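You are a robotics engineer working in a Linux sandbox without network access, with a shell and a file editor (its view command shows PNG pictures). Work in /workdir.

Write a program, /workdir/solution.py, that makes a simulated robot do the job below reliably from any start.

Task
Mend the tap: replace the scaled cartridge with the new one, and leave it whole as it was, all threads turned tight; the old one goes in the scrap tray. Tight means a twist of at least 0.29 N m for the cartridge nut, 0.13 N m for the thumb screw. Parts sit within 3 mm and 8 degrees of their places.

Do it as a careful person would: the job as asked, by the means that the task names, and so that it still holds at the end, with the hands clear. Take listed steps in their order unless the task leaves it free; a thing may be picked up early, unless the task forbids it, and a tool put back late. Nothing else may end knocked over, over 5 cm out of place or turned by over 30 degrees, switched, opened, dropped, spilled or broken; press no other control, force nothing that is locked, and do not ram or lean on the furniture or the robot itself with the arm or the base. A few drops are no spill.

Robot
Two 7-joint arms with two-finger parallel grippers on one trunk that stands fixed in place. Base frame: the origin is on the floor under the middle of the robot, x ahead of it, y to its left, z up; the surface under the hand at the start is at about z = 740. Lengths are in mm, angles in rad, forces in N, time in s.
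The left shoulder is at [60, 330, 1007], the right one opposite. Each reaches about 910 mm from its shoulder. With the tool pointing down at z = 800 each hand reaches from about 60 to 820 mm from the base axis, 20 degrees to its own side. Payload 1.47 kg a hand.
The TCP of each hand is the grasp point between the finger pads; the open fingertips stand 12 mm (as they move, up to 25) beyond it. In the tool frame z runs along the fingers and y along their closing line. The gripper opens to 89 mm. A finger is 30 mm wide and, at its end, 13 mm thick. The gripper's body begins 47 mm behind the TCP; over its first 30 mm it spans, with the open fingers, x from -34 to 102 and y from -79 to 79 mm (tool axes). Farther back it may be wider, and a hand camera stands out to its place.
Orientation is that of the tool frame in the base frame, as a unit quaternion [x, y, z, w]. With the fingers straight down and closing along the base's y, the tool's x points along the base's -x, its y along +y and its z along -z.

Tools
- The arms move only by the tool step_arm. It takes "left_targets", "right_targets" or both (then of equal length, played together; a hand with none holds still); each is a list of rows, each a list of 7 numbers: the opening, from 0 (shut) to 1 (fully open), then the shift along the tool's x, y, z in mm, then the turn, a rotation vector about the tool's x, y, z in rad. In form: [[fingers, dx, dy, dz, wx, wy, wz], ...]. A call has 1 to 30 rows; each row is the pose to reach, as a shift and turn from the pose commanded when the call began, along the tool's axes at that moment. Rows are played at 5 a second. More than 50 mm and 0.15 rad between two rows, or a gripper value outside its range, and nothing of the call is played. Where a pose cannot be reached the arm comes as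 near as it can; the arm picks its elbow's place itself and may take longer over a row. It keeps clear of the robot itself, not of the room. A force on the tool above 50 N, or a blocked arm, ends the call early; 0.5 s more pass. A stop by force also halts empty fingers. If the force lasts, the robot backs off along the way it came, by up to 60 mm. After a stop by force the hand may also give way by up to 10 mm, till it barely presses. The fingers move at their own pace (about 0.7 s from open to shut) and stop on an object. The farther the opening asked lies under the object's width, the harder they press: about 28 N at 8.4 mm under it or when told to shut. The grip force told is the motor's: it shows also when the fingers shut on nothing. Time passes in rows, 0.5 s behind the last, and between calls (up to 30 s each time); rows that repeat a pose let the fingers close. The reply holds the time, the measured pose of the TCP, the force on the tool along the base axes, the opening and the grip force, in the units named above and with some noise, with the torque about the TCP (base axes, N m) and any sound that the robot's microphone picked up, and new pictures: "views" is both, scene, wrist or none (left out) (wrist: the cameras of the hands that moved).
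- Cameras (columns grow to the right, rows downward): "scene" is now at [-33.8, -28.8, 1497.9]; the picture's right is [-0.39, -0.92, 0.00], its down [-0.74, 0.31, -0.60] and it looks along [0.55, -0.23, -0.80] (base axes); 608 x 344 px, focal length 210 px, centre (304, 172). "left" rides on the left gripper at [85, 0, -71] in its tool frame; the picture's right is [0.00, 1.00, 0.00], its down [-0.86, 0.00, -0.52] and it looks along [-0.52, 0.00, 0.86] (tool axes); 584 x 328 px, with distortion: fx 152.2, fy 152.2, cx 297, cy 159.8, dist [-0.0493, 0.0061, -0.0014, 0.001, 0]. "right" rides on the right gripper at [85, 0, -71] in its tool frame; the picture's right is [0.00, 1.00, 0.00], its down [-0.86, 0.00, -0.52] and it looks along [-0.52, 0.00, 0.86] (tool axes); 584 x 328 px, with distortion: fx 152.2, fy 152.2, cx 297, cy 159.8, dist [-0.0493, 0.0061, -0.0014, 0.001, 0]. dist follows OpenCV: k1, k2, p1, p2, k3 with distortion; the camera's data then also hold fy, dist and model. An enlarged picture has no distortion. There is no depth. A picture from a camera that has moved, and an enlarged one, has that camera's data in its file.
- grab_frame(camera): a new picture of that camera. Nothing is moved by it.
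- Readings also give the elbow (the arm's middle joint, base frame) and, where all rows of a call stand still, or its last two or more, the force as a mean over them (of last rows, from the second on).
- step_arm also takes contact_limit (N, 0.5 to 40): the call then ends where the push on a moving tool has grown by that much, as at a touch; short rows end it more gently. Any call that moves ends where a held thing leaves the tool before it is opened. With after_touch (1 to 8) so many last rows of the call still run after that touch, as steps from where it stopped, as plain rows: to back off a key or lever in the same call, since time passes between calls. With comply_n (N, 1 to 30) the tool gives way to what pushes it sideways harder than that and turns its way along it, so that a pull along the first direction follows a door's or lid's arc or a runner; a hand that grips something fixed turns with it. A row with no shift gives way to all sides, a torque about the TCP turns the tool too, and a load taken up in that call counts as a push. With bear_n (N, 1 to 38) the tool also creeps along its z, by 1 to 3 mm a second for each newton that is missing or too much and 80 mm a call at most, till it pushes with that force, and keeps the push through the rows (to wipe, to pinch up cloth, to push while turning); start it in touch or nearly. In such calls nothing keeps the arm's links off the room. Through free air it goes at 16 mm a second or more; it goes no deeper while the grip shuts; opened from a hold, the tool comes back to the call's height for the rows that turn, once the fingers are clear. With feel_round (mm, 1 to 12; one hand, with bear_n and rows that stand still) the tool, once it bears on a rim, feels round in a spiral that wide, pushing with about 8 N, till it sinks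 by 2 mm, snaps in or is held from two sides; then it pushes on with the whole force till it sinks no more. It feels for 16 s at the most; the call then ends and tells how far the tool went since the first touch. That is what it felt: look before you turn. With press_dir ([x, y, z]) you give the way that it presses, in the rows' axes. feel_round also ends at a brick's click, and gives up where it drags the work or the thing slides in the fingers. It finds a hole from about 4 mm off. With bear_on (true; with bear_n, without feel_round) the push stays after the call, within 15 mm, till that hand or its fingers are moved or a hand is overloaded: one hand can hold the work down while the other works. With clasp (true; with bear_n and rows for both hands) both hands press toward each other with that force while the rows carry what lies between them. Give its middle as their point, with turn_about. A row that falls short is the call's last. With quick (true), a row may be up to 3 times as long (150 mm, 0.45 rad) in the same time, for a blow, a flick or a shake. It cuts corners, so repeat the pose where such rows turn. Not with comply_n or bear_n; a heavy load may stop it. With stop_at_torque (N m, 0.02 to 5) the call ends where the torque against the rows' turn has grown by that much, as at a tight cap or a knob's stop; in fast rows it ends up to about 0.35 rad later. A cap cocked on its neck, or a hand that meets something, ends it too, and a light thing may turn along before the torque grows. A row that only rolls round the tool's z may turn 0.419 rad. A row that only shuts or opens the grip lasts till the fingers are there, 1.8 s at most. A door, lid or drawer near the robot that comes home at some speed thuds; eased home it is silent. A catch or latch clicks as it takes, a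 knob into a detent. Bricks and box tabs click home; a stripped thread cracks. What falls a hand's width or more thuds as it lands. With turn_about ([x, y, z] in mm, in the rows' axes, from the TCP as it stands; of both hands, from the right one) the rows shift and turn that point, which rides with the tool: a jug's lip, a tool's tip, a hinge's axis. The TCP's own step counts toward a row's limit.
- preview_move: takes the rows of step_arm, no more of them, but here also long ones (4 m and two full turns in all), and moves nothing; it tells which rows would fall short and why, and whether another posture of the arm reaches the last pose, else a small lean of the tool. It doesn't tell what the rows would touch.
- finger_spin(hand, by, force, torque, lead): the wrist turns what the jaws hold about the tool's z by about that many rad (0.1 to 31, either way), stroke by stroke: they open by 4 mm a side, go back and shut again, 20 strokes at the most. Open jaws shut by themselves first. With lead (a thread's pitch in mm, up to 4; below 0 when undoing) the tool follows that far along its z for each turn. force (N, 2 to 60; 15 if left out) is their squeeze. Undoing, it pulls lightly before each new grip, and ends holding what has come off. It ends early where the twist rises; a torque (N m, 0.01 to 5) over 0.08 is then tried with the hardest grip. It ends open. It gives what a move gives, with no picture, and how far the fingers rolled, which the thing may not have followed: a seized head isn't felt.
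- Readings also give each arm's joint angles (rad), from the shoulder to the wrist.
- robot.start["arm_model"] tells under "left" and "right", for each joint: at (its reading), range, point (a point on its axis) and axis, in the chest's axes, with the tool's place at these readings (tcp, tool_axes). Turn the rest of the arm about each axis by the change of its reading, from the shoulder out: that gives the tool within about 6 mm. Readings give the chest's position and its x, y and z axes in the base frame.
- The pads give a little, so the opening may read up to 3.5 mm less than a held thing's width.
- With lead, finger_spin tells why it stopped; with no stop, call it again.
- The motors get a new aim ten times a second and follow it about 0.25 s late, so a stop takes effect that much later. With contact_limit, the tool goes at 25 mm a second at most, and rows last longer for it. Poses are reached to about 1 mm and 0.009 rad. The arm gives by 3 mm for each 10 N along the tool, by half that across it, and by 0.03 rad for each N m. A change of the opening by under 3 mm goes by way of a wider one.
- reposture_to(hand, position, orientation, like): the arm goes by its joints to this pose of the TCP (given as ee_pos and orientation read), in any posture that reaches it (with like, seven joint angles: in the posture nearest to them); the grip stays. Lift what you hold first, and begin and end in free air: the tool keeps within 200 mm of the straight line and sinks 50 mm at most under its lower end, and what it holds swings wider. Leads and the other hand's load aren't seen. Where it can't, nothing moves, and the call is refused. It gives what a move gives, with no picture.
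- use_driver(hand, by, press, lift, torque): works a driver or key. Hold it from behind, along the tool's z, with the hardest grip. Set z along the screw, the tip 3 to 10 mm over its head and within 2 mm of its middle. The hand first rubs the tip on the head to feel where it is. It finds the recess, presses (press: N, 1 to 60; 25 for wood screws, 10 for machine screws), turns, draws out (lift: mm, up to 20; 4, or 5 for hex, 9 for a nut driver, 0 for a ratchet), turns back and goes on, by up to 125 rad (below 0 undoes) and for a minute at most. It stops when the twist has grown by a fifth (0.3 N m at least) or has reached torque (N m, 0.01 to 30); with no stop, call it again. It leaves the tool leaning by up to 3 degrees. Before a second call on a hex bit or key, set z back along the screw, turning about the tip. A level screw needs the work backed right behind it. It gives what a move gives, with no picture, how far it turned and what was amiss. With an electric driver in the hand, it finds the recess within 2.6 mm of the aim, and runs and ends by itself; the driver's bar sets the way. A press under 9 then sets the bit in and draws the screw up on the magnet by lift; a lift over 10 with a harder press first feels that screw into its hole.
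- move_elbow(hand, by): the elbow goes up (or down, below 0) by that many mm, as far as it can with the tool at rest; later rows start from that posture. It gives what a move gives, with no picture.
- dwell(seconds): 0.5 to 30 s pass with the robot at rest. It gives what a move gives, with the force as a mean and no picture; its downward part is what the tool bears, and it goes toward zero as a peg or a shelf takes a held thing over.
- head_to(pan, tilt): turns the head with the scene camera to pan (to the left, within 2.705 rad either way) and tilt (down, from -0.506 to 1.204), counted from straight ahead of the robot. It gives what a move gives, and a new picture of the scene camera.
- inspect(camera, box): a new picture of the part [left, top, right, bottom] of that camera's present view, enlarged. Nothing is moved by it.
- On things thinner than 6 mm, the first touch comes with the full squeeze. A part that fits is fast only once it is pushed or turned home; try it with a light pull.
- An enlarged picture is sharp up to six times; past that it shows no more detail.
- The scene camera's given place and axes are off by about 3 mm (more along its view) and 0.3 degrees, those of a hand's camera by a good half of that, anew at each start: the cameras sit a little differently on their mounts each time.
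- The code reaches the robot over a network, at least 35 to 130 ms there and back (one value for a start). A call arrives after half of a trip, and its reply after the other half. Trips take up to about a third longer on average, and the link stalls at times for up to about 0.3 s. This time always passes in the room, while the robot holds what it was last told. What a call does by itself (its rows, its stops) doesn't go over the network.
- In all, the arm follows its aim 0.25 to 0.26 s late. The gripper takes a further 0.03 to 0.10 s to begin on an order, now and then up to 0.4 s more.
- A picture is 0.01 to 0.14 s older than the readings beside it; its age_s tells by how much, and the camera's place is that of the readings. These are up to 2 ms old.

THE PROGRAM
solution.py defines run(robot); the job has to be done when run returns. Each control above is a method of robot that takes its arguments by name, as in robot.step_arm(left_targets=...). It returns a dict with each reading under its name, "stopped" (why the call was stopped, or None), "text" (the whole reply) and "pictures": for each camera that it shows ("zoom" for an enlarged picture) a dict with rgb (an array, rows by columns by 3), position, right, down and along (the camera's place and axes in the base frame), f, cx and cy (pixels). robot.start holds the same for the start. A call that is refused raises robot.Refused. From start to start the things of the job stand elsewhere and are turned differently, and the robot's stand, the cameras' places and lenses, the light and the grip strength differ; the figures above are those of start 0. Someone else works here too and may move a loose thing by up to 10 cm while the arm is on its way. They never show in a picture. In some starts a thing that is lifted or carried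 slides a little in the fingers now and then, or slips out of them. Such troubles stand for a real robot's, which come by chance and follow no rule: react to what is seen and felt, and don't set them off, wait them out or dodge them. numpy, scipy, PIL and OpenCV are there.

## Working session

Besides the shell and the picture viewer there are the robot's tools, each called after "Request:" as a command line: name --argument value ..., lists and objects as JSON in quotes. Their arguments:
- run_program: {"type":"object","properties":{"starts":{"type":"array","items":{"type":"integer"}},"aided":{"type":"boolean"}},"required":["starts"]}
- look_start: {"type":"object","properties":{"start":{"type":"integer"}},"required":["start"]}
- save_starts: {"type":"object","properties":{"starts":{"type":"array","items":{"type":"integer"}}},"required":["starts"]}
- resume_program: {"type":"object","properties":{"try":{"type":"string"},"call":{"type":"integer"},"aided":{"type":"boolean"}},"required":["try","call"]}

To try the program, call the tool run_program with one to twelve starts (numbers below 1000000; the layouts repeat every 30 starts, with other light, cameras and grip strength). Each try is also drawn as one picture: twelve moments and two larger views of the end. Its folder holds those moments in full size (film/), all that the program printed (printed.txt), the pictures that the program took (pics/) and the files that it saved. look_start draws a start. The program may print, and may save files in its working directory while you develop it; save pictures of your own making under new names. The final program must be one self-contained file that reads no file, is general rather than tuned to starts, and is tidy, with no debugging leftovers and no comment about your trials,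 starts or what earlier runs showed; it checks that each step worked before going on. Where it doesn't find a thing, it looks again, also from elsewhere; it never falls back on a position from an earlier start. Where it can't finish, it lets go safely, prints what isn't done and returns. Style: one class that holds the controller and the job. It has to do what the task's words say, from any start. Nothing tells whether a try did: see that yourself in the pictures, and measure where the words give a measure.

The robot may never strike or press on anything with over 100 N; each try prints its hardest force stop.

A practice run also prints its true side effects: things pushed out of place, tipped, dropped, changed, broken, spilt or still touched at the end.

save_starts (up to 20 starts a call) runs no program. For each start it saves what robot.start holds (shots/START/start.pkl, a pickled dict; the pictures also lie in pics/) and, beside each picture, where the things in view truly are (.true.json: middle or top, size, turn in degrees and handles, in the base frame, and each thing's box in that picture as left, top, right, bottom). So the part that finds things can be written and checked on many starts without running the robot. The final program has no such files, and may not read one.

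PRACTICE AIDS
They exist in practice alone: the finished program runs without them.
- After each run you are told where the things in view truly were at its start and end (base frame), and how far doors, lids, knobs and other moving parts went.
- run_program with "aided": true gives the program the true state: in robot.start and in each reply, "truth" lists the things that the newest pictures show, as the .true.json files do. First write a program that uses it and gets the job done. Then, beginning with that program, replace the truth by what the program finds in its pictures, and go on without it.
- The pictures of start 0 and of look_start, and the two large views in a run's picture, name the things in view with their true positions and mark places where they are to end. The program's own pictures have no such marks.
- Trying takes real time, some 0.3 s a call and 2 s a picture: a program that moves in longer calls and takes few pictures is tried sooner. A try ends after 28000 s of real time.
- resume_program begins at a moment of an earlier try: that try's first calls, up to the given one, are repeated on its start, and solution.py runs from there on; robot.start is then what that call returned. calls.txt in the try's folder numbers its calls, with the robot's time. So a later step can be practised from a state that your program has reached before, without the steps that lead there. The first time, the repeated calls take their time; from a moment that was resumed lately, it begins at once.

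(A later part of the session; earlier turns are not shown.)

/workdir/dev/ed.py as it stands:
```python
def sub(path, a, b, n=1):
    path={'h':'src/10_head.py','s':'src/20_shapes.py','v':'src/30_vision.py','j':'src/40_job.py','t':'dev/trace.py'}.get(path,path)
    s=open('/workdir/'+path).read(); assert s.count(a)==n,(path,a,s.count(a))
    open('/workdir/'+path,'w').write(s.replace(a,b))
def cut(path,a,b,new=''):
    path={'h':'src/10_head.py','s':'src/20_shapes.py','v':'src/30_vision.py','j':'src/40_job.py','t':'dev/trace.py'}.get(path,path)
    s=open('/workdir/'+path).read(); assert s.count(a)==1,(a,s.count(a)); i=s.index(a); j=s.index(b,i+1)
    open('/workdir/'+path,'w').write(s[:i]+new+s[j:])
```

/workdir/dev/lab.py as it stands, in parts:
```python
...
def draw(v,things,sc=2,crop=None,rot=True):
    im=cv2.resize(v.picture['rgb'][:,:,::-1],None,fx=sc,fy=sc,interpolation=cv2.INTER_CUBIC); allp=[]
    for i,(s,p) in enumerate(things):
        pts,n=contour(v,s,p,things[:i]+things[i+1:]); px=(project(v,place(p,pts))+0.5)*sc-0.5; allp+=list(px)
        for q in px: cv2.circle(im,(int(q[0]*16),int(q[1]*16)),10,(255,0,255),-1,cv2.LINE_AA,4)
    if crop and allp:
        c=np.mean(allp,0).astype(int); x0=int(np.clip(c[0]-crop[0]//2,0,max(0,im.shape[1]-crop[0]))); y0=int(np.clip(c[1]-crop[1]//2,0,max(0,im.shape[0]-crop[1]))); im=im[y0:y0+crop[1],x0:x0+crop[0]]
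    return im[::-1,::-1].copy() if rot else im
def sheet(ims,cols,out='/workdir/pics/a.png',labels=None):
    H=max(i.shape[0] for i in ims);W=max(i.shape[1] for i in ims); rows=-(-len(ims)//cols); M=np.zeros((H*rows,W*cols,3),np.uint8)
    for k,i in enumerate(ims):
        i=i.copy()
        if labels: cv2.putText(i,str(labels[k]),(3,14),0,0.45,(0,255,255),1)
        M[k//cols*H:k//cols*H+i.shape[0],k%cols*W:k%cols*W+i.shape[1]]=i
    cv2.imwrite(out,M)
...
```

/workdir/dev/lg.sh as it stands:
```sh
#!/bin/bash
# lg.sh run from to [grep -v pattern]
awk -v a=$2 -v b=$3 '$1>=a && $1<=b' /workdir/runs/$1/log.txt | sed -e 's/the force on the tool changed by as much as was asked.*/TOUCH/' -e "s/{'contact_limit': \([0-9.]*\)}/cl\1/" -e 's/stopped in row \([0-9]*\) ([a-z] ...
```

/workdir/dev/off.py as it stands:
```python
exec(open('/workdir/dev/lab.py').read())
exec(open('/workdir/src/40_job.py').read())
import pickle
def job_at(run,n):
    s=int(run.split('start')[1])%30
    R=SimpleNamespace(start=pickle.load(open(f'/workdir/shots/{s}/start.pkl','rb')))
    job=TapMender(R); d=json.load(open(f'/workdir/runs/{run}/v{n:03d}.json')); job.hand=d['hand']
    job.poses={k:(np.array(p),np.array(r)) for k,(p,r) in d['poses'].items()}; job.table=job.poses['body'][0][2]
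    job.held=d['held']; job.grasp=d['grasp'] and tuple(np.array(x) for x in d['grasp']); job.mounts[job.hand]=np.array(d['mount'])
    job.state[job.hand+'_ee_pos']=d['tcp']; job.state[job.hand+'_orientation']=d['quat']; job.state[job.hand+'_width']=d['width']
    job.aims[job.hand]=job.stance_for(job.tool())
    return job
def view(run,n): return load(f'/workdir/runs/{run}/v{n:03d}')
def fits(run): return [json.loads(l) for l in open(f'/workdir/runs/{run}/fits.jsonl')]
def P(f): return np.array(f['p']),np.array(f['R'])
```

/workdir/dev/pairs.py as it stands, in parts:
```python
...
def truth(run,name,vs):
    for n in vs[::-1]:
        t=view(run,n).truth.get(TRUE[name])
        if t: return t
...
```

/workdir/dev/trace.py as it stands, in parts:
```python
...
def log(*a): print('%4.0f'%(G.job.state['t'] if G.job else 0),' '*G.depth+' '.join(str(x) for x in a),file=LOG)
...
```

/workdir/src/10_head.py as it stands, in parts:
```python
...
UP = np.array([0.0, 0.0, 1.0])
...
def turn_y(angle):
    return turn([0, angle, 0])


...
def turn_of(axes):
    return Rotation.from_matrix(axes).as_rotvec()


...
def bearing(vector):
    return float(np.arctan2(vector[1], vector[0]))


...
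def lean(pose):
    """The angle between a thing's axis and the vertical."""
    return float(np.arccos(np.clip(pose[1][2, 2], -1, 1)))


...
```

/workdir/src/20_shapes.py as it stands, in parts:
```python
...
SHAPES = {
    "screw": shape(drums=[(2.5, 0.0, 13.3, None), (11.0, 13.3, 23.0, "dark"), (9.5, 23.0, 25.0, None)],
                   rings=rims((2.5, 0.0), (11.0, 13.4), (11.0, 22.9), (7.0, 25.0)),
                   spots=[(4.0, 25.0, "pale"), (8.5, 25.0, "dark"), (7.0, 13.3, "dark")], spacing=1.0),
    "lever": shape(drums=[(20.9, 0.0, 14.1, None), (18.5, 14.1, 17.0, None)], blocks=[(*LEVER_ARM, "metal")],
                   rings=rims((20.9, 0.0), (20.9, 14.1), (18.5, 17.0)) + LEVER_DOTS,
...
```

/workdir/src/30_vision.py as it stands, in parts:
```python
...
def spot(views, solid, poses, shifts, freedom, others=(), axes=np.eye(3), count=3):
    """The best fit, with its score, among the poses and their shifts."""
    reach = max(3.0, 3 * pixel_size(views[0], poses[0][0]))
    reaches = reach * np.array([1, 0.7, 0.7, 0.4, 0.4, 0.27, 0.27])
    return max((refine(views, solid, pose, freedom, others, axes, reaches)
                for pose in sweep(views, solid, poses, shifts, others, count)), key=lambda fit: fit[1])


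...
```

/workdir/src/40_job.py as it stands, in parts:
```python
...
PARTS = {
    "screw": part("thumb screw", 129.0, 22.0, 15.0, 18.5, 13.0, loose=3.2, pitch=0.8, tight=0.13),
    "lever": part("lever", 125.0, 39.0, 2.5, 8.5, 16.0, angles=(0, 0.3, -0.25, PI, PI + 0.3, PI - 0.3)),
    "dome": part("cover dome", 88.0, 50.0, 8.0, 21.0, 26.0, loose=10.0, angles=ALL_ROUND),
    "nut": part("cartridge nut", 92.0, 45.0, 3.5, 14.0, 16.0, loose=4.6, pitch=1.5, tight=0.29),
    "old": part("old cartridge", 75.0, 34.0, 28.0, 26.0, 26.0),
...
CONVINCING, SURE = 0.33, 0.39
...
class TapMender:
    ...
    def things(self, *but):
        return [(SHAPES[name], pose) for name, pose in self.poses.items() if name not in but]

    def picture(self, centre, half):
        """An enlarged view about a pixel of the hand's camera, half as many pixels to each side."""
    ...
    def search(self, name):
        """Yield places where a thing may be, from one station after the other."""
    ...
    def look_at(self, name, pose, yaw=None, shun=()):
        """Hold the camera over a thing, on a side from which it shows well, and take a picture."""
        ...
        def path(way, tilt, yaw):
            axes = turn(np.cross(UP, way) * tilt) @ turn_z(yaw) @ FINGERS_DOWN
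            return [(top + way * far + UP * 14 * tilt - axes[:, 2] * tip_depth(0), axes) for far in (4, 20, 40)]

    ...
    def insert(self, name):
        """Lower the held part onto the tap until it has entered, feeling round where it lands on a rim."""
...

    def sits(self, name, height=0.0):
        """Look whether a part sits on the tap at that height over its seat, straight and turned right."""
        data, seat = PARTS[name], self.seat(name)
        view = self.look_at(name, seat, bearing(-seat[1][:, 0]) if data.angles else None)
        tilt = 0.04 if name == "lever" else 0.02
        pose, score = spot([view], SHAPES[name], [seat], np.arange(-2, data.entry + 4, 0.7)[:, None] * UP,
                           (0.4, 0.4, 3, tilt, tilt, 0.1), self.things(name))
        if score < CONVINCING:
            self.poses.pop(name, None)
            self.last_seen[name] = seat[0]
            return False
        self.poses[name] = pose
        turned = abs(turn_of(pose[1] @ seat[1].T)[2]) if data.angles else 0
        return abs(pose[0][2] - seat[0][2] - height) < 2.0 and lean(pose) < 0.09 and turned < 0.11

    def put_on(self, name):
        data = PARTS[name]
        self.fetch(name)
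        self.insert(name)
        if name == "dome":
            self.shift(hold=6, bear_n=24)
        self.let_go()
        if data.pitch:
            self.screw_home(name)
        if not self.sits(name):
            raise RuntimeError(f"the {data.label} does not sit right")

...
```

```bash
cd /workdir && W=210 dev/lg.sh 024_start29 931 1030
```

```text
 931 . 14 l [447.6 100.2 906.1] t0.00 y0.01 [0.1 0. 0.4 2.2 -0. 0.9 -2.6] F [-1.2, 0.0, -0.2] Mz 0.01 w 88.7 0.0 
 931 spot dome [v116] 1 [([446.7 100.3 829.7] ln0.01 x-3.14 z2.77) 0.48] ERR[-0.4 0.4 1.7] t0/0 dyaw -24 0.4s
 931 < sits True 
 931 > put_on l lever
 931 > locate l lever
 931 > examine l lever ([287.3 194.7 742.6] ln0.11 x-3.07 z-2.93)
 935 . 13 l [285.4 193.5 803.8] t0.00 y0.08 [0.2 -0.4 0.4 3. 0.3 0.6 -2.7] F [0.0, 0.4, -0.5] Mz -0.02 w 88.7 0.0 
 935 spot lever [v117] 3 [([287. 194.5 742.9] ln0.12 x-3.06 z-2.97) 0.53] ERR[-0.7 -0.3 0.3] t6/6 dyaw 0 0.4s
 935 < examine [([287. 194.5 742.9] ln0.12 x-3.06 z-2.97) 0.53] ERR[-0.7 -0.3 0.3] t6/6 dyaw 0
 935 < locate ([287. 194.5 742.9] ln0.12 x-3.06 z-2.97) ERR[-0.7 -0.3 0.3] t6/6 dyaw 0
 935 > pick_up l lever ([287. 194.5 742.9] ln0.12 x-3.06 z-2.97)
 937 . 4 l [281.1 193.6 791.6] t0.12 y0.08 [0.2 -0.4 0.5 3. 0.3 0.4 -2.6] F [0.2, 0.2, 0.0] Mz -0.04 w 55.0 0.0 
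 939 . 5 l [283.7 193.3 768.9] t0.12 y0.08 [0.2 -0.3 0.6 3. 0.2 0.3 -2.6] F [0.4, 0.6, 0.3] Mz 0.04 w 55.0 0.0 cl5 
 940 . 1 l [283.6 193.4 768.8] t0.12 y0.08 [0.2 -0.3 0.6 3. 0.2 0.3 -2.6] F [-0.4, 0.6, -0.4] Mz -0.01 w 38.9 27.8 
 940 > lift l
 941 . 3 l [283.7 193.8 784.5] t0.12 y0.08 [0.2 -0.4 0.5 3. 0.3 0.4 -2.6] F [-0.3, 0.4, -1.0] Mz 0.0 w 38.9 28.0 cl35 
 941 > insert l lever
 945 . 18 l [447.1 99.7 917.8] t0.00 y0.00 [0.1 -0. 0.4 2.2 0. 1. -2.6] F [0.9, 0.1, -1.1] Mz 0.01 w 38.9 28.1 
 945 > in_hand l
 945 spot lever [v118] 1 [([447.8 100. 891.6] ln0.00 x3.13 z0.92) 0.58] ERR[-0.2 0.5 0.2] t0/2 dyaw 0 0.2s
 945 spot lever [v118] 9 [([448.1 99.9 892. ] ln0.02 x-3.14 z2.93) 0.53] ERR[-0. -0.1 -0. ] t0/2 dyaw 0 0.4s
 945 < in_hand 0.58 ([-0.7 0.3 26.2] ln3.14 x0.02 z3.06)ERR[-0.2 0.5 0.2] t0/2 dyaw 0
 945 > lower_into l ([446.2 100. 891.6] ln3.14 x-3.12 z0.10) 16.00 5
 947 . 2 l [446.5 100. 909.8] t0.00 y0.01 [0.1 0. 0.4 2.2 0. 0.9 -2.6] F [0.1, 1.1, -0.6] Mz 0.01 w 38.9 28.1 cl5 
 949 . 8 l [446.4 99.2 892.7] t0.00 y0.02 [0.1 0. 0.4 2.2 -0. 0.9 -2.6] F [0.4, 0.2, 0.9] Mz 0.04 w 38.9 27.8 cl5 r8 TOUCH
 949 < lower_into 1.05 
 949 > let_go l
 950 . 1 l [446.3 99.3 893.2] t0.00 y0.02 [0.1 0. 0.4 2.2 -0. 0.9 -2.6] F [0.0, 0.1, -1.2] Mz 0.0 w 38.9 27.4 
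 951 . 1 l [446.4 99.7 893.4] t0.00 y0.02 [0.1 0. 0.4 2.2 -0. 0.9 -2.6] F [-0.1, 0.8, 0.4] Mz -0.01 w 52.9 0.0 
 952 . 2 l [446.1 99.4 916.1] t0.00 y0.02 [0.1 -0. 0.4 2.2 0. 0.9 -2.6] F [-0.2, -0.4, -0.3] Mz -0.02 w 52.9 0.0 
 952 > sits l lever
 953 . 3 l [446.7 99.5 925.1] t0.00 y0.00 [0.1 -0. 0.4 2.2 0. 1. -2.6] F [0.4, 0.0, 0.3] Mz -0.02 w 89.0 0.0 
 953 spot lever [v119] 1 [([447.1 99.6 866.8] ln0.03 x3.13 z2.96) 0.32] ERR[-0.2 1.1 2.1] t1/4 dyaw 0 0.3s
 953 < sits False 
 953 ! put_on RuntimeError('the lever does not sit right')
 953 > make_safe l
 955 . 1 l [446.6 99.5 925. ] t0.00 y0.00 [0.1 -0. 0.4 2.2 0. 1. -2.6] F [0.0, 0.1, 0.4] Mz -0.01 w 89.0 0.0 
 956 . 4 l [446.9 100.3 965.1] t0.00 y0.00 [0.1 -0.1 0.4 2.1 0. 1.1 -2.6] F [-0.3, 0.4, -0.1] Mz 0.02 w 89.0 0.0 
 956 > put_on l lever
 956 > locate l lever
 956 > watch_tap l
 960 . 14 l [447. 100.5 1010.8] t0.00 y2.60 [0. -0.1 0.5 2. 0.1 1.2 -0. ] F [0.4, 0.8, -0.1] Mz -0.01 w 89.0 0.1 
 960 spot body [v120] 5 [([446.4 100.8 740.5] ln0.00 x3.14 z-1.94) 0.64] 0.2s
 960 spot body [v120] 5 [([448.9 98.3 740.5] ln0.00 x3.08 z2.30) 0.32] 0.1s
 960 spot body [v120] 5 [([446.1 101.5 740.5] ln0.00 x-3.12 z1.28) 0.50] 0.1s
 960 spot body [v120] 5 [([450.5 96.3 740.5] ln0.00 x2.93 z2.74) 0.19] 0.1s
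 960 > examine l lever ([446.9 100.3 865.5] ln0.00 x-3.14 z2.77)
 964 . 14 l [447.3 99.5 925. ] t0.00 y-0.00 [0.2 -0. 0.4 2.2 0. 1. -2.6] F [0.0, -0.4, -0.3] Mz 0.01 w 89.0 0.0 
 964 spot lever [v121] 3 [([447.1 99.5 867. ] ln0.06 x-3.14 z-3.09) 0.45] ERR[-0.4 0.3 1.4] t3/4 dyaw 0 0.5s
 964 spot lever [v121] 320 [([446.5 99.6 882.3] ln3.12 x3.13 z1.93) 0.44] ERR[-0.6 1.2 2.1] t178/4 dyaw 0 6.6s
 974 . 10 l [447.3 99.6 937. ] t0.00 y1.96 [0.1 -0. 0.4 2.2 0. 1. -0.7] F [0.3, 0.3, 0.4] Mz 0.0 w 89.0 0.1 
 974 any lever [v122 v121] [([447.7 99.6 866.5] ln0.10 x3.13 z-2.92) 0.45] ERR[0.1 1. -0.4] t5/4 dyaw 0 12.5s
 974 < examine [([447.7 99.6 866.5] ln0.10 x3.13 z-2.92) 0.45] ERR[0.1 1. -0.4] t5/4 dyaw 0
 974 < locate ([447.7 99.6 866.5] ln0.10 x3.13 z-2.92) ERR[0.1 1. -0.4] t5/4 dyaw 0
 974 > pick_up l lever ([447.7 99.6 866.5] ln0.10 x3.13 z-2.92)
 990 . 10 l [442.8 98.7 915.8] t0.10 y-0.02 [0.3 -0.1 0.3 2.3 -0.1 0.8 -2.5] F [-0.6, 0.3, -0.1] Mz 0.0 w 55.0 0.0 
 991 . 5 l [445.4 99. 893.7] t0.10 y-0.02 [0.3 -0. 0.3 2.3 -0.1 0.8 -2.5] F [-0.2, 0.1, 0.2] Mz 0.01 w 55.0 0.0 cl5 
 993 . 1 l [445.3 98.9 893.7] t0.10 y-0.02 [0.3 -0. 0.3 2.3 -0.1 0.8 -2.5] F [0.7, -0.7, 0.1] Mz 0.03 w 38.9 28.0 
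 993 > lift l
 994 . 5 l [445.3 98.8 918.4] t0.10 y-0.02 [0.3 -0.1 0.3 2.3 -0.1 0.9 -2.5] F [-0.7, 0.0, -0.8] Mz 0.02 w 38.9 27.9 cl35 
 994 > insert l lever
 996 . 4 l [446.9 100.8 918.4] t0.01 y-0.01 [0.2 -0. 0.3 2.2 0. 1. -2.6] F [0.4, 0.0, -0.7] Mz -0.03 w 38.9 27.8 
 996 > in_hand l
 996 spot lever [v123] 1 [([447.4 101.1 890.9] ln0.02 x3.14 z0.38) 0.57] ERR[0.5 1.2 -0.1] t0/3 dyaw 0 0.3s
 996 spot lever [v123] 9 [([444.7 101.1 892.6] ln0.06 x-3.14 z0.14) 0.63] ERR[-1.8 1. 3.2] t3/3 dyaw 0 0.6s
 996 < in_hand 0.57 ([-0.5 0.5 27.5] ln3.13 x-0.00 z3.13)ERR[0.5 1.2 -0.1] t0/3 dyaw 0
 996 > lower_into l ([446. 99.8 893. ] ln3.13 x3.14 z0.01) 16.00 5
 998 . 2 l [445.5 99.5 911. ] t0.01 y-0.01 [0.2 -0. 0.3 2.2 -0. 0.9 -2.6] F [-0.1, 0.2, -0.3] Mz 0.02 w 38.9 28.0 cl5 
1000 . 8 l [446.8 100. 893.5] t0.01 y-0.01 [0.2 0. 0.3 2.2 -0. 0.9 -2.6] F [0.5, -0.3, 1.3] Mz -0.02 w 38.9 28.1 cl5 r8 TOUCH
1000 < lower_into 0.48 
1000 > let_go l
1001 . 1 l [446.8 100. 893.7] t0.01 y-0.01 [0.2 0. 0.3 2.2 -0. 0.9 -2.6] F [1.3, -1.3, -0.5] Mz -0.04 w 38.9 27.9 
1002 . 1 l [448. 100.1 894. ] t0.01 y-0.01 [0.2 0. 0.3 2.2 -0. 0.9 -2.6] F [0.7, 0.1, 0.0] Mz 0.01 w 53.1 0.0 
1003 . 2 l [446.6 100.5 915.3] t0.01 y-0.01 [0.2 -0. 0.3 2.2 -0. 0.9 -2.6] F [0.5, 0.3, 0.0] Mz 0.01 w 53.1 0.0 
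1003 > sits l lever
1004 . 3 l [446.8 100.5 924.6] t0.01 y0.00 [0.2 -0. 0.3 2.2 0. 1. -2.6] F [-0.4, -0.5, -0.1] Mz -0.03 w 88.9 0.0 
1004 spot lever [v124] 1 [([446.8 100.1 867.9] ln0.01 x3.14 z0.66) 0.45] ERR[-0.2 0.1 4.5] t0/4 dyaw 0 0.4s
1004 < sits False 
1004 ! put_on RuntimeError('the lever does not sit right')
1004 > make_safe l
1005 . 1 l [446.7 100.5 924.5] t0.01 y0.00 [0.2 -0. 0.3 2.2 0. 1. -2.6] F [-0.2, 0.0, 0.0] Mz 0.0 w 88.9 0.1 
1007 . 4 l [447.8 100.6 965.4] t0.00 y0.00 [0.2 -0.1 0.3 2.1 0. 1.1 -2.6] F [1.1, -0.8, -0.1] Mz 0.0 w 88.9 0.0 
1007 > put_on l lever
1007 > locate l lever
1007 > examine l lever ([446.8 100.1 867.9] ln0.01 x3.14 z0.66)
1009 . 6 l [447.1 100.3 927.7] t0.01 y0.00 [0.2 -0. 0.3 2.2 0. 1. -2.6] F [0.2, -0.7, -0.2] Mz 0.0 w 88.9 0.0 
1009 spot lever [v125] 3 [([445.9 100. 868.8] ln0.03 x3.14 z-2.80) 0.44] ERR[-1.4 0. 4.2] t1/4 dyaw 0 0.4s
1009 < examine [([445.9 100. 868.8] ln0.03 x3.14 z-2.80) 0.44] ERR[-1.4 0. 4.2] t1/4 dyaw 0
1009 < locate ([445.9 100. 868.8] ln0.03 x3.14 z-2.80) ERR[-1.4 0. 4.2] t1/4 dyaw 0
1009 > pick_up l lever ([445.9 100. 868.8] ln0.03 x3.14 z-2.80)
1010 . 3 l [443.4 99. 918.2] t0.03 y-0.01 [0.3 -0. 0.3 2.2 -0. 0.9 -2.6] F [-0.3, 0.2, -0.1] Mz -0.02 w 55.3 0.0 
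1012 . 5 l [444.6 100.1 895. ] t0.03 y-0.01 [0.3 0. 0.3 2.3 -0. 0.9 -2.6] F [0.6, 1.1, 0.0] Mz 0.0 w 55.3 0.0 cl5 
1014 . 1 l [444.7 99.7 895.2] t0.04 y-0.01 [0.3 0. 0.3 2.3 -0. 0.8 -2.6] F [0.4, -0.9, 1.0] Mz 0.01 w 38.7 27.1 
1014 > lift l
1015 . 4 l [445.3 100.2 916.9] t0.04 y-0.01 [0.3 -0. 0.3 2.2 -0. 0.9 -2.6] F [1.0, 0.1, -1.0] Mz 0.0 w 38.7 28.3 cl35 
1015 > insert l lever
1016 . 3 l [446.1 99.8 918. ] t0.00 y-0.01 [0.3 -0. 0.3 2.2 0. 1. -2.6] F [0.4, -1.2, -1.7] Mz 0.0 w 38.7 27.8 
1016 > in_hand l
1016 spot lever [v126] 1 [([445.2 100.1 891.5] ln0.01 x3.14 z-0.42) 0.56] ERR[-2.7 0.1 4.1] t0/1 dyaw 0 0.3s
1016 spot lever [v126] 9 [([446.4 100.1 890.5] ln0.01 x-3.14 z-2.86) 0.59] ERR[-1.6 0.1 2.7] t0/1 dyaw 0 0.6s
1016 < in_hand 0.56 ([0.8 0.3 26.5] ln3.14 x-0.01 z-3.11)ERR[-2.7 0.1 4.1] t0/1 dyaw 0
1016 > lower_into l ([447.6 100. 892. ] ln3.14 x3.14 z-0.03) 16.00 5
1018 . 2 l [447.4 99.7 911.1] t0.00 y-0.01 [0.3 0. 0.3 2.2 -0. 0.9 -2.6] F [0.3, -1.8, -1.3] Mz 0.01 w 38.7 27.9 cl5 
1020 . 8 l [447.9 99.6 911. ] t0.00 y-0.01 [0.3 0. 0.3 2.2 -0. 0.9 -2.6] F [0.1, 0.0, 0.2] Mz 0.03 w 38.7 27.8 cl5 r2 TOUCH
1020 < lower_into 18.98 
1024 . 3 l [445.4 100. 894.8] t0.00 y-0.01 [0.3 0. 0.3 2.2 -0. 0.9 -2.6] F [-1.6, 0.1, 1.4] Mz 0.0 w 38.7 28.1 {'bear_n': 8, 'feel_round': 2} r3 it sank and bears again, or is held from two sides; the commanded
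1024 > let_go l
1025 . 1 l [445.4 100.1 895.5] t0.00 y-0.01 [0.3 0. 0.3 2.2 -0. 0.9 -2.6] F [0.4, 0.5, -1.2] Mz 0.0 w 38.7 28.2 
1026 . 1 l [445.5 100. 895.6] t0.00 y-0.01 [0.3 0. 0.3 2.2 -0. 0.9 -2.6] F [0.5, 0.8, -0.3] Mz 0.03 w 53.3 0.0 
1027 . 2 l [444.8 99.6 918.8] t0.00 y-0.01 [0.3 -0. 0.3 2.2 0. 1. -2.6] F [-0.1, 0.2, -0.3] Mz 0.01 w 53.3 0.0 
1027 > sits l lever
1029 . 3 l [447.6 100. 925.1] t0.00 y0.00 [0.2 -0. 0.3 2.2 0. 1. -2.6] F [0.4, -0.3, -1.1] Mz 0.0 w 88.8 0.1 
1029 spot lever [v127] 1 [([446.7 100.1 868. ] ln0.01 x-3.14 z0.40) 0.44] ERR[-0.2 0.1 4.9] t0/4 dyaw 0 0.3s
1029 < sits False 
1029 ! put_on RuntimeError('the lever does not sit right')
1029 > make_safe l
1030 . 1 l [447.4 100. 924.9] t0.00 y0.00 [0.2 -0. 0.3 2.2 0. 1. -2.6] F [0.1, 0.1, -0.9] Mz 0.02 w 88.8 0.0 
```

```bash
cd /workdir && cat > dev/t16.py <<'EOF'
exec(open('/workdir/dev/off.py').read())
run='024_start29'; F=fits(run); ims=[];L=[]
for n in (116,118,119,121,122,124):
    v=view(run,n); f=[x for x in F if n in x['views'] and x['name'] in('lever','dome')]
    f=f[0] if n!=122 else f[-1]
    ims.append(draw(v,[],1)); ims.append(draw(v,[(SHAPES[f['name']],P(f))],1)); L+=[n,'']
    print(n,v.picture['rgb'].shape,{k:(t['centre'],t['tilt']) for k,t in v.truth.items() if k in('tap lever','cover dome','new cartridge','cartridge nut')})
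sheet(ims,2,labels=L)
EOF
python3 dev/t16.py
```

```text
116 (327, 584, 3) {'new cartridge': ([446.0, 100.0, 848.0], 0), 'tap lever': ([253.0, 192.0, 747.0], 6), 'cartridge nut': ([447.0, 100.0, 843.0], 0), 'cover dome': ([447.0, 100.0, 846.0], 0)}
118 (327, 584, 3) {'new cartridge': ([446.0, 100.0, 848.0], 0), 'tap lever': ([414.0, 100.0, 900.0], 2), 'cover dome': ([447.0, 100.0, 846.0], 0)}
119 (327, 584, 3) {'new cartridge': ([446.0, 100.0, 848.0], 0), 'tap lever': ([413.0, 99.0, 872.0], 4), 'cover dome': ([447.0, 100.0, 846.0], 0)}
121 (327, 584, 3) {'new cartridge': ([446.0, 100.0, 848.0], 0), 'tap lever': ([413.0, 99.0, 872.0], 4), 'cover dome': ([447.0, 100.0, 846.0], 0)}
122 (327, 584, 3) {'new cartridge': ([446.0, 100.0, 848.0], 0), 'tap lever': ([413.0, 99.0, 872.0], 4), 'cover dome': ([447.0, 100.0, 846.0], 0)}
124 (327, 584, 3) {'new cartridge': ([446.0, 100.0, 848.0], 0), 'tap lever': ([413.0, 100.0, 872.0], 4), 'cover dome': ([447.0, 100.0, 846.0], 0)}
```

View /workdir/pics/a.png

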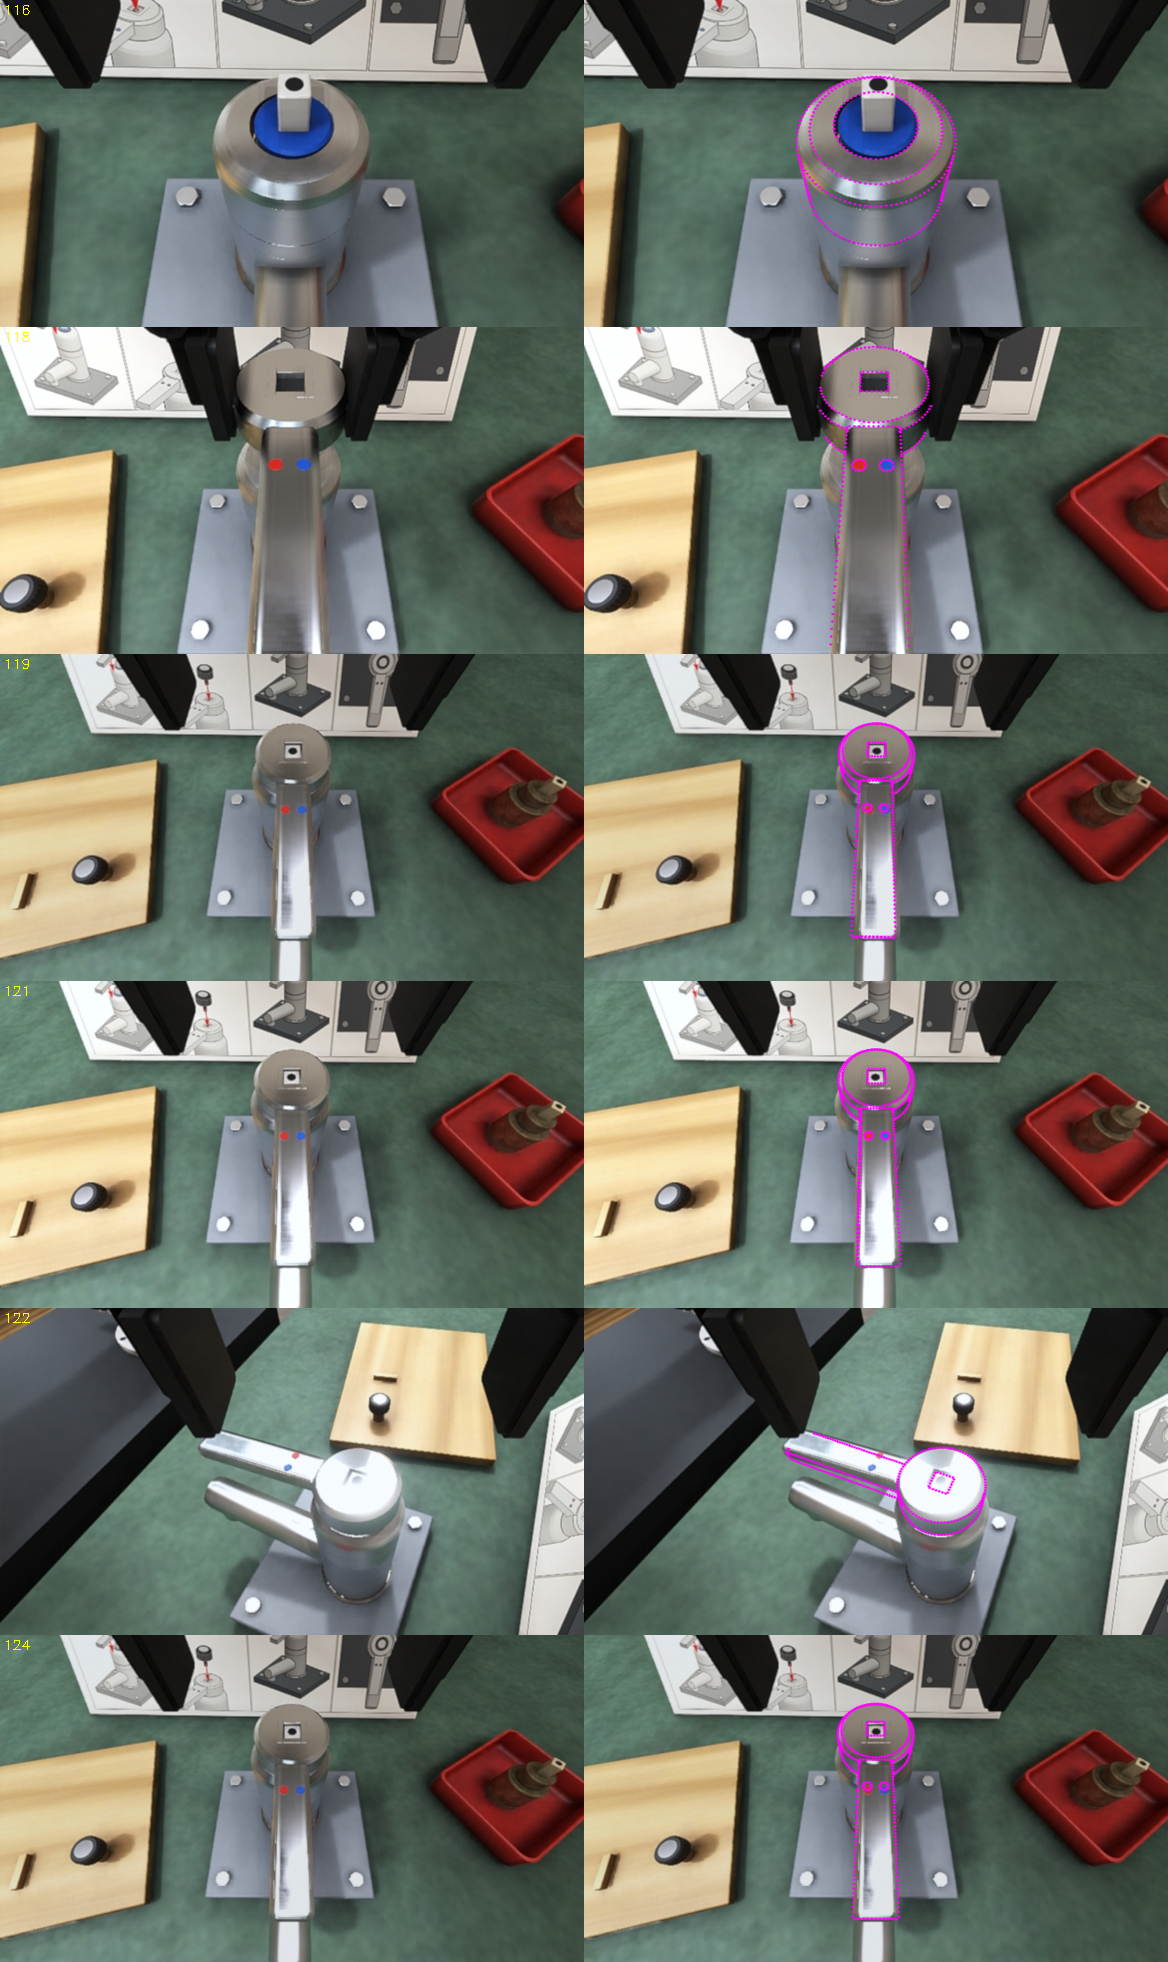

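```bash
cd /workdir && cat > dev/t17.py <<'EOF'
exec(open('/workdir/dev/off.py').read())
import re
out={}
for f in sorted(glob.glob('/workdir/runs/0[12]*_start*/log.txt')):
    run=f.split('/')[-2]; L=open(f).read().split('\n'); name=None
    for l in L:
        m=re.search(r'> sits . (\w+)',l)
        if m: name=m[1]; continue
        m=name and re.search(r'spot %s \[v(\d+)\].*\) (\d\.\d+)\] (ERR\[.*?\])'%name,l)
        if m:
            n=int(m[1])
            try: job=job_at(run,n); v=view(run,n)
            except Exception as e: name=None; continue
            seat=job.seat(name); data=PARTS[name]
            tilt=0.04 if name=='lever' else 0.02
            poses=[(seat[0],seat[1]@turn_y(d)) for d in ((0,0.07) if name=='lever' else (0,))]
            pose,score=spot([v],SHAPES[name],poses,np.arange(-2,data.entry+4,0.7)[:,None]*UP,(0.4,0.4,3,tilt,tilt,0.1),job.things(name),count=5)
            t=v.truth.get({'screw':'thumb screw','lever':'tap lever','dome':'cover dome','nut':'cartridge nut','new':'new cartridge'}[name])
            out.setdefault(name,[]).append((run,n,score,float(m[2]),pose[0][2]-seat[0][2],lean(pose),turn_of(pose[1]@seat[1].T)[2],t and t['centre'][2],t and t['tilt'])); name=None
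for k,r in out.items():
    A=np.array([x[2:7] for x in r]); print(k,len(r)); print(np.percentile(A,[0,5,50,95,100],axis=0))
    for x in r:
        if x[2]<0.4 or abs(x[4])>1.5: print('   ',x[:2],np.array(x[2:7]),x[7:])
EOF
time python3 dev/t17.py
```

```text
new 24
[[ 0.45  0.42 -1.4   0.   -0.06]
 [ 0.49  0.44 -1.16  0.   -0.04]
 [ 0.56  0.49 -0.27  0.   -0.  ]
 [ 0.62  0.58  0.56  0.01  0.03]
 [ 0.67  0.6   1.24  0.01  0.04]]
nut 23
[[ 0.51  0.5  -0.76  0.   -0.  ]
 [ 0.56  0.55 -0.68  0.   -0.  ]
 [ 0.63  0.62  0.33  0.    0.  ]
 [ 0.76  0.76  0.87  0.01  0.  ]
 [ 0.76  0.76  1.06  0.01  0.  ]]
dome 23
[[ 0.41  0.41 -0.36  0.   -0.  ]
 [ 0.43  0.42 -0.28  0.   -0.  ]
 [ 0.48  0.48  0.41  0.   -0.  ]
 [ 0.55  0.55  0.95  0.01  0.  ]
 [ 0.56  0.56  1.22  0.01  0.  ]]
lever 27
[[ 0.39  0.32  0.24  0.   -0.02]
 [ 0.4   0.36  0.27  0.02 -0.01]
 [ 0.51  0.47  1.27  0.05 -0.  ]
 [ 0.57  0.56  2.4   0.07  0.01]
 [ 0.59  0.56  2.44  0.08  0.02]]
    ('019_start24', 70) [ 0.47  0.42  1.61  0.07 -0.  ] (872.0, 4)
    ('022_start6', 166) [ 0.39  0.36  0.7   0.05 -0.01] (872.0, 4)
    ('024_start29', 124) [ 0.49  0.45  2.4   0.06 -0.01] (872.0, 4)
    ('024_start29', 127) [ 0.51  0.44  2.4   0.06 -0.  ] (872.0, 4)
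    ('024_start29', 138) [ 0.5   0.43  2.36  0.06 -0.01] (872.0, 4)
    ('024_start29', 141) [ 0.51  0.45  2.38  0.06 -0.  ] (872.0, 4)
    ('024_start29', 144) [ 0.51  0.45  2.44  0.06 -0.  ] (872.0, 4)
screw 19
[[ 0.59  0.58 -0.41  0.   -0.  ]
 [ 0.67  0.67 -0.34  0.   -0.  ]
 [ 0.72  0.72  0.49  0.01  0.  ]
 [ 0.77  0.77  1.    0.01  0.  ]
 [ 0.79  0.79  1.28  0.01  0.  ]]
real	1m6.653s
user	1m3.582s
sys	0m2.420s
```

```bash
cd /workdir && python3 - <<'EOF'
import sys; sys.path.insert(0,'dev')
from ed import *
cut('j','    def sits(self, name, height=0.0):','    def put_on(self, name):','''    def sits(self, name):
        """Look whether a part sits home on the tap, straight and turned right; in doubt, from a second side too.
        The lever's arm may sag until the screw holds it."""
        data, seat, views = PARTS[name], self.seat(name), []
        dips, tilt, play = ((0, 0.07), 0.04, 4.0) if name == "lever" else ((0,), 0.02, 2.2)
        while len(views) < 2:
            views.append(self.look_at(name, seat, bearing(-seat[1][:, 0]) if data.angles else None, shun=views))
            pose, score = spot(views, SHAPES[name], [(seat[0], seat[1] @ turn_y(dip)) for dip in dips],
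                               np.arange(-2, data.entry + 4, 0.7)[:, None] * UP, (0.4, 0.4, 3, tilt, tilt, 0.1),
                               self.things(name), count=5)
            self.poses[name] = pose
            turned = abs(turn_of(pose[1] @ seat[1].T)[2]) if data.angles else 0
            if score > CONVINCING and abs(pose[0][2] - seat[0][2]) < play and lean(pose) < 0.12 and turned < 0.11:
                return True
        return False

''')
EOF
grep 'DROP\|> put_on\| ! put_on\|> set_aside\| ! set_aside\|> let_go' runs/024_start35/log.txt | cut -c1-170; cat runs/024_start35/printed.txt | tail -20; ls runs/024_start35 | grep -v '^v[0-9]' | head
```

```text
  81  > set_aside l new
 100 > set_aside l screw
 178    > let_go l
 182 > set_aside l lever
 199   DROP lever from [433.4 -45.5 904.8] to [412.0, -50.0, 875.0] tilt 14 tap [446.8 -50.  740.7]
 199 ! set_aside RuntimeError('the lever slipped out of the fingers')
 202 > set_aside l lever
 249    > let_go l
 254 > set_aside l dome
 269   DROP dome from [444.3 -61.8 906.2] to [447.0, -50.0, 847.0] tilt 0 tap [446.8 -50.  740.7]
 269 ! set_aside RuntimeError('the cover dome slipped out of the fingers')
 272 > set_aside l dome
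 312    > let_go l
 316 > set_aside l nut
 375   DROP nut from [294.9 -95.1 867.2] to [312.0, -49.0, 751.0] tilt 180 tap [446.8 -50.  740.7]
 375 ! set_aside RuntimeError('the cartridge nut slipped out of the fingers')
 378 > set_aside l nut
 451 ! set_aside Refused('it found no way there; nothing moved')
 459  > let_go l
 465 > set_aside l nut
 544    > let_go l
 771 ! set_aside Refused('it found no way there; nothing moved')
 778  > let_go l
 784 > set_aside l nut
 849  > set_aside r old
 874      DROP old from [ 418.9 -288.7 1067.7] to [465.0, -293.0, 777.0] tilt 0 tap [446.8 -50.  740.7]
 874  ! set_aside RuntimeError('the old cartridge slipped out of the fingers')
 879  > set_aside r old
 945      > let_go r
 950 > put_on r new
 984   DROP new from [407.4 107.8 865.9] to [508.0, 185.0, 759.0] tilt 90 tap [446.8 -50.  740.7]
 984 ! put_on RuntimeError('the new cartridge slipped out of the fingers')
 987 > put_on l new
1054    > let_go l
1097  > let_go l
1102 > put_on l nut
1127  > let_go l
1185 > put_on l dome
1274  > let_go l
1291 > put_on l lever
1309  > let_go l
1313 > put_on l screw
1329   DROP screw from [360.8 174.3 814.8] to [363.0, 174.0, 769.0] tilt 0 tap [446.8 -50.  740.7]
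1329 ! put_on RuntimeError('the thumb screw slipped out of the fingers')
1331 > put_on l screw
1392  > let_go l
Trying to take off the lever: the lever slipped out of the fingers.
Trying to take off the cover dome: the cover dome slipped out of the fingers.
Trying to take off the cartridge nut: the cartridge nut slipped out of the fingers.
Trying to take off the cartridge nut: it found no way there; nothing moved.
Trying to take off the cartridge nut: it found no way there; nothing moved.
Trying to put the old cartridge in the scrap tray: the old cartridge slipped out of the fingers.
Trying to fit the new cartridge: the new cartridge slipped out of the fingers.
Trying to fit the thumb screw: the thumb screw slipped out of the fingers.
The tap is mended.
t 1463 cpu 328 pics 183
calls.txt
film
film.png
fits.jsonl
log.txt
pics
printed.txt
solution.py
```

```bash
cd /workdir && for s in 28 45 47; do echo == $s; grep 'DROP' runs/024_start$s/log.txt | cut -c1-170; done; grep -h DROP runs/02[23]_start*/log.txt | cut -c1-140
```

```text
== 28
 321    DROP nut from [397.2 144.7 761.7] to [394.0, 144.0, 751.0] tilt 0 tap [546.7  99.9 739.6]
 598   DROP lever from [507.5  89.5 906.2] to [493.0, 17.0, 761.0] tilt 165 tap [546.7  99.9 739.6]
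 814   DROP screw from [443.5 274.5 778.2] to [443.0, 274.0, 769.0] tilt 0 tap [546.7  99.9 739.6]
== 45
 124    DROP new from [483.4 -37.  915.1] to [476.0, -7.0, 790.0] tilt 0 tap [496.7  50.1 740.6]
 261    DROP screw from [461.3 136.6 907. ] to [454.0, 134.0, 748.0] tilt 56 tap [496.7  50.1 740.6]
 552   DROP dome from [496.7  48.9 892.4] to [497.0, 50.0, 846.0] tilt 0 tap [496.7  50.1 740.6]
 696     DROP old from [498.1  36.  863.1] to [496.0, 50.0, 848.0] tilt 0 tap [496.7  50.1 740.6]
 811   DROP nut from [389. -86. 856.] to [385.0, -93.0, 751.0] tilt 0 tap [496.7  50.1 740.6]
== 47
 258   DROP lever from [431.8 -80.8 907.2] to [415.0, 25.0, 748.0] tilt 179 tap [546.8  50.  740.8]
 590   DROP dome from [ 427.3 -174.4  864.8] to [425.0, -174.0, 758.0] tilt 0 tap [546.8  50.  740.8]
 230   DROP lever from [496.6  -4.4 834.5] to [475.0, -22.0, 747.0] tilt 6 tap [647.  -49.7 739.7]
 285   DROP dome from [ 501.9 -128.   912.3] to [533.0, -115.0, 847.0] tilt 0 tap [647.  -49.7 739.7]
 226    DROP lever from [395.7 -44.2 763.2] to [369.0, -74.0, 747.0] tilt 6 tap [546.6   0.3 740.5]
 284   DROP dome from [535.1   7.3 894.1] to [547.0, 0.0, 846.0] tilt 0 tap [546.6   0.3 740.5]
 381   DROP nut from [ 438.9 -121.   889.2] to [428.0, -188.0, 751.0] tilt 180 tap [546.6   0.3 740.5]
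 724   DROP screw from [546.2   0.1 893.3] to [563.0, -12.0, 897.0] tilt 155 tap [546.6   0.3 740.5]
 214   DROP lever from [448.6 -94.7 819.3] to [420.0, -106.0, 747.0] tilt 6 tap [596.8 -49.7 740.6]
 285    DROP dome from [ 475.8 -184.1  781.7] to [474.0, -196.0, 758.0] tilt 0 tap [596.8 -49.7 740.6]
 361   DROP nut from [417.1 -19.5 879.2] to [466.0, 20.0, 751.0] tilt 180 tap [596.8 -49.7 740.6]
 411     DROP old from [ 613.8 -215.5  854.3] to [609.0, -182.0, 777.0] tilt 0 tap [596.8 -49.7 740.6]
 466   DROP new from [479.7 129.2 770.2] to [482.0, 130.0, 787.0] tilt 0 tap [596.8 -49.7 740.6]
 218   DROP lever from [ 446.6 -143.6  819.5] to [452.0, -178.0, 748.0] tilt 179 tap [596.7 -99.8 739.9]
 510    DROP nut from [ 446.9 -234.7  780.1] to [447.0, -236.0, 751.0] tilt 0 tap [596.7 -99.8 739.9]
 559     DROP old from [ 597.9 -167.4  853.3] to [596.0, -100.0, 848.0] tilt 0 tap [596.7 -99.8 739.9]
 394      DROP old from [ 514.4 -219.4 1066.1] to [653.0, -231.0, 777.0] tilt 56 tap [597.    0.1 740.2]
 355      DROP old from [ 556.4 -320.5  765.4] to [568.0, -364.0, 768.0] tilt 76 tap [547.3 -49.9 739.9]
 648   DROP dome from [ 517.8 -184.   848. ] to [518.0, -186.0, 758.0] tilt 0 tap [547.3 -49.9 739.9]
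 756   DROP screw from [528.   70.6 893.3] to [584.0, 43.0, 751.0] tilt 90 tap [547.3 -49.9 739.9]
 197    DROP screw from [349.3 174.  786.4] to [350.0, 174.0, 769.0] tilt 0 tap [447.  -49.9 740.3]
 337   DROP lever from [297.6 -95.6 877.5] to [218.0, -11.0, 753.0] tilt 90 tap [447.  -49.9 740.3]
 264   DROP dome from [396.6 144.5 893.8] to [412.0, 145.0, 758.0] tilt 0 tap [547.   99.9 740.6]
 386     DROP old from [551.5  57.5 855. ] to [546.0, 100.0, 848.0] tilt 0 tap [547.   99.9 740.6]
 455   DROP new from [625.  467.5 812.2] to [625.0, 467.0, 773.0] tilt 0 tap [547.   99.9 740.6]
 522   DROP nut from [442.4 -36.2 882.9] to [456.0, -52.0, 751.0] tilt 0 tap [547.   99.9 740.6]
 700   DROP screw from [479.8 170.8 892.7] to [488.0, 193.0, 751.0] tilt 90 tap [547.   99.9 740.6]
 194    DROP screw from [289.3 259.1 893.1] to [520.0, 566.0, 751.0] tilt 90 tap [446.9  50.  739.8]
 208    DROP screw from [346.8 155.6 786.5] to [348.0, 155.0, 769.0] tilt 0 tap [497.3   0.2 739.8]
 258   DROP lever from [348.3 -44.8 890.3] to [333.0, -68.0, 747.0] tilt 6 tap [497.3   0.2 739.8]
 395   DROP nut from [434.4  20.6 897.2] to [497.0, 0.0, 847.0] tilt 0 tap [497.3   0.2 739.8]
 270   DROP dome from [447.   44.4 834.7] to [446.0, 40.0, 758.0] tilt 0 tap [596.9  -0.2 740. ]
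 352   DROP nut from [ 536.2 -150.7  832. ] to [610.0, -138.0, 751.0] tilt 0 tap [596.9  -0.2 740. ]
 458   DROP new from [597.4   0.9 850.5] to [596.0, -3.0, 871.0] tilt 22 tap [596.9  -0.2 740. ]
 313    DROP nut from [346.8  59.9 761.6] to [350.0, 74.0, 751.0] tilt 0 tap [496.9  -0.1 740.4]
 488   DROP new from [441.8 152.6 850.5] to [415.0, 223.0, 787.0] tilt 0 tap [496.9  -0.1 740.4]
 679   DROP lever from [497.2  -0.4 890.8] to [452.0, -49.0, 764.0] tilt 7 tap [496.9  -0.1 740.4]
```

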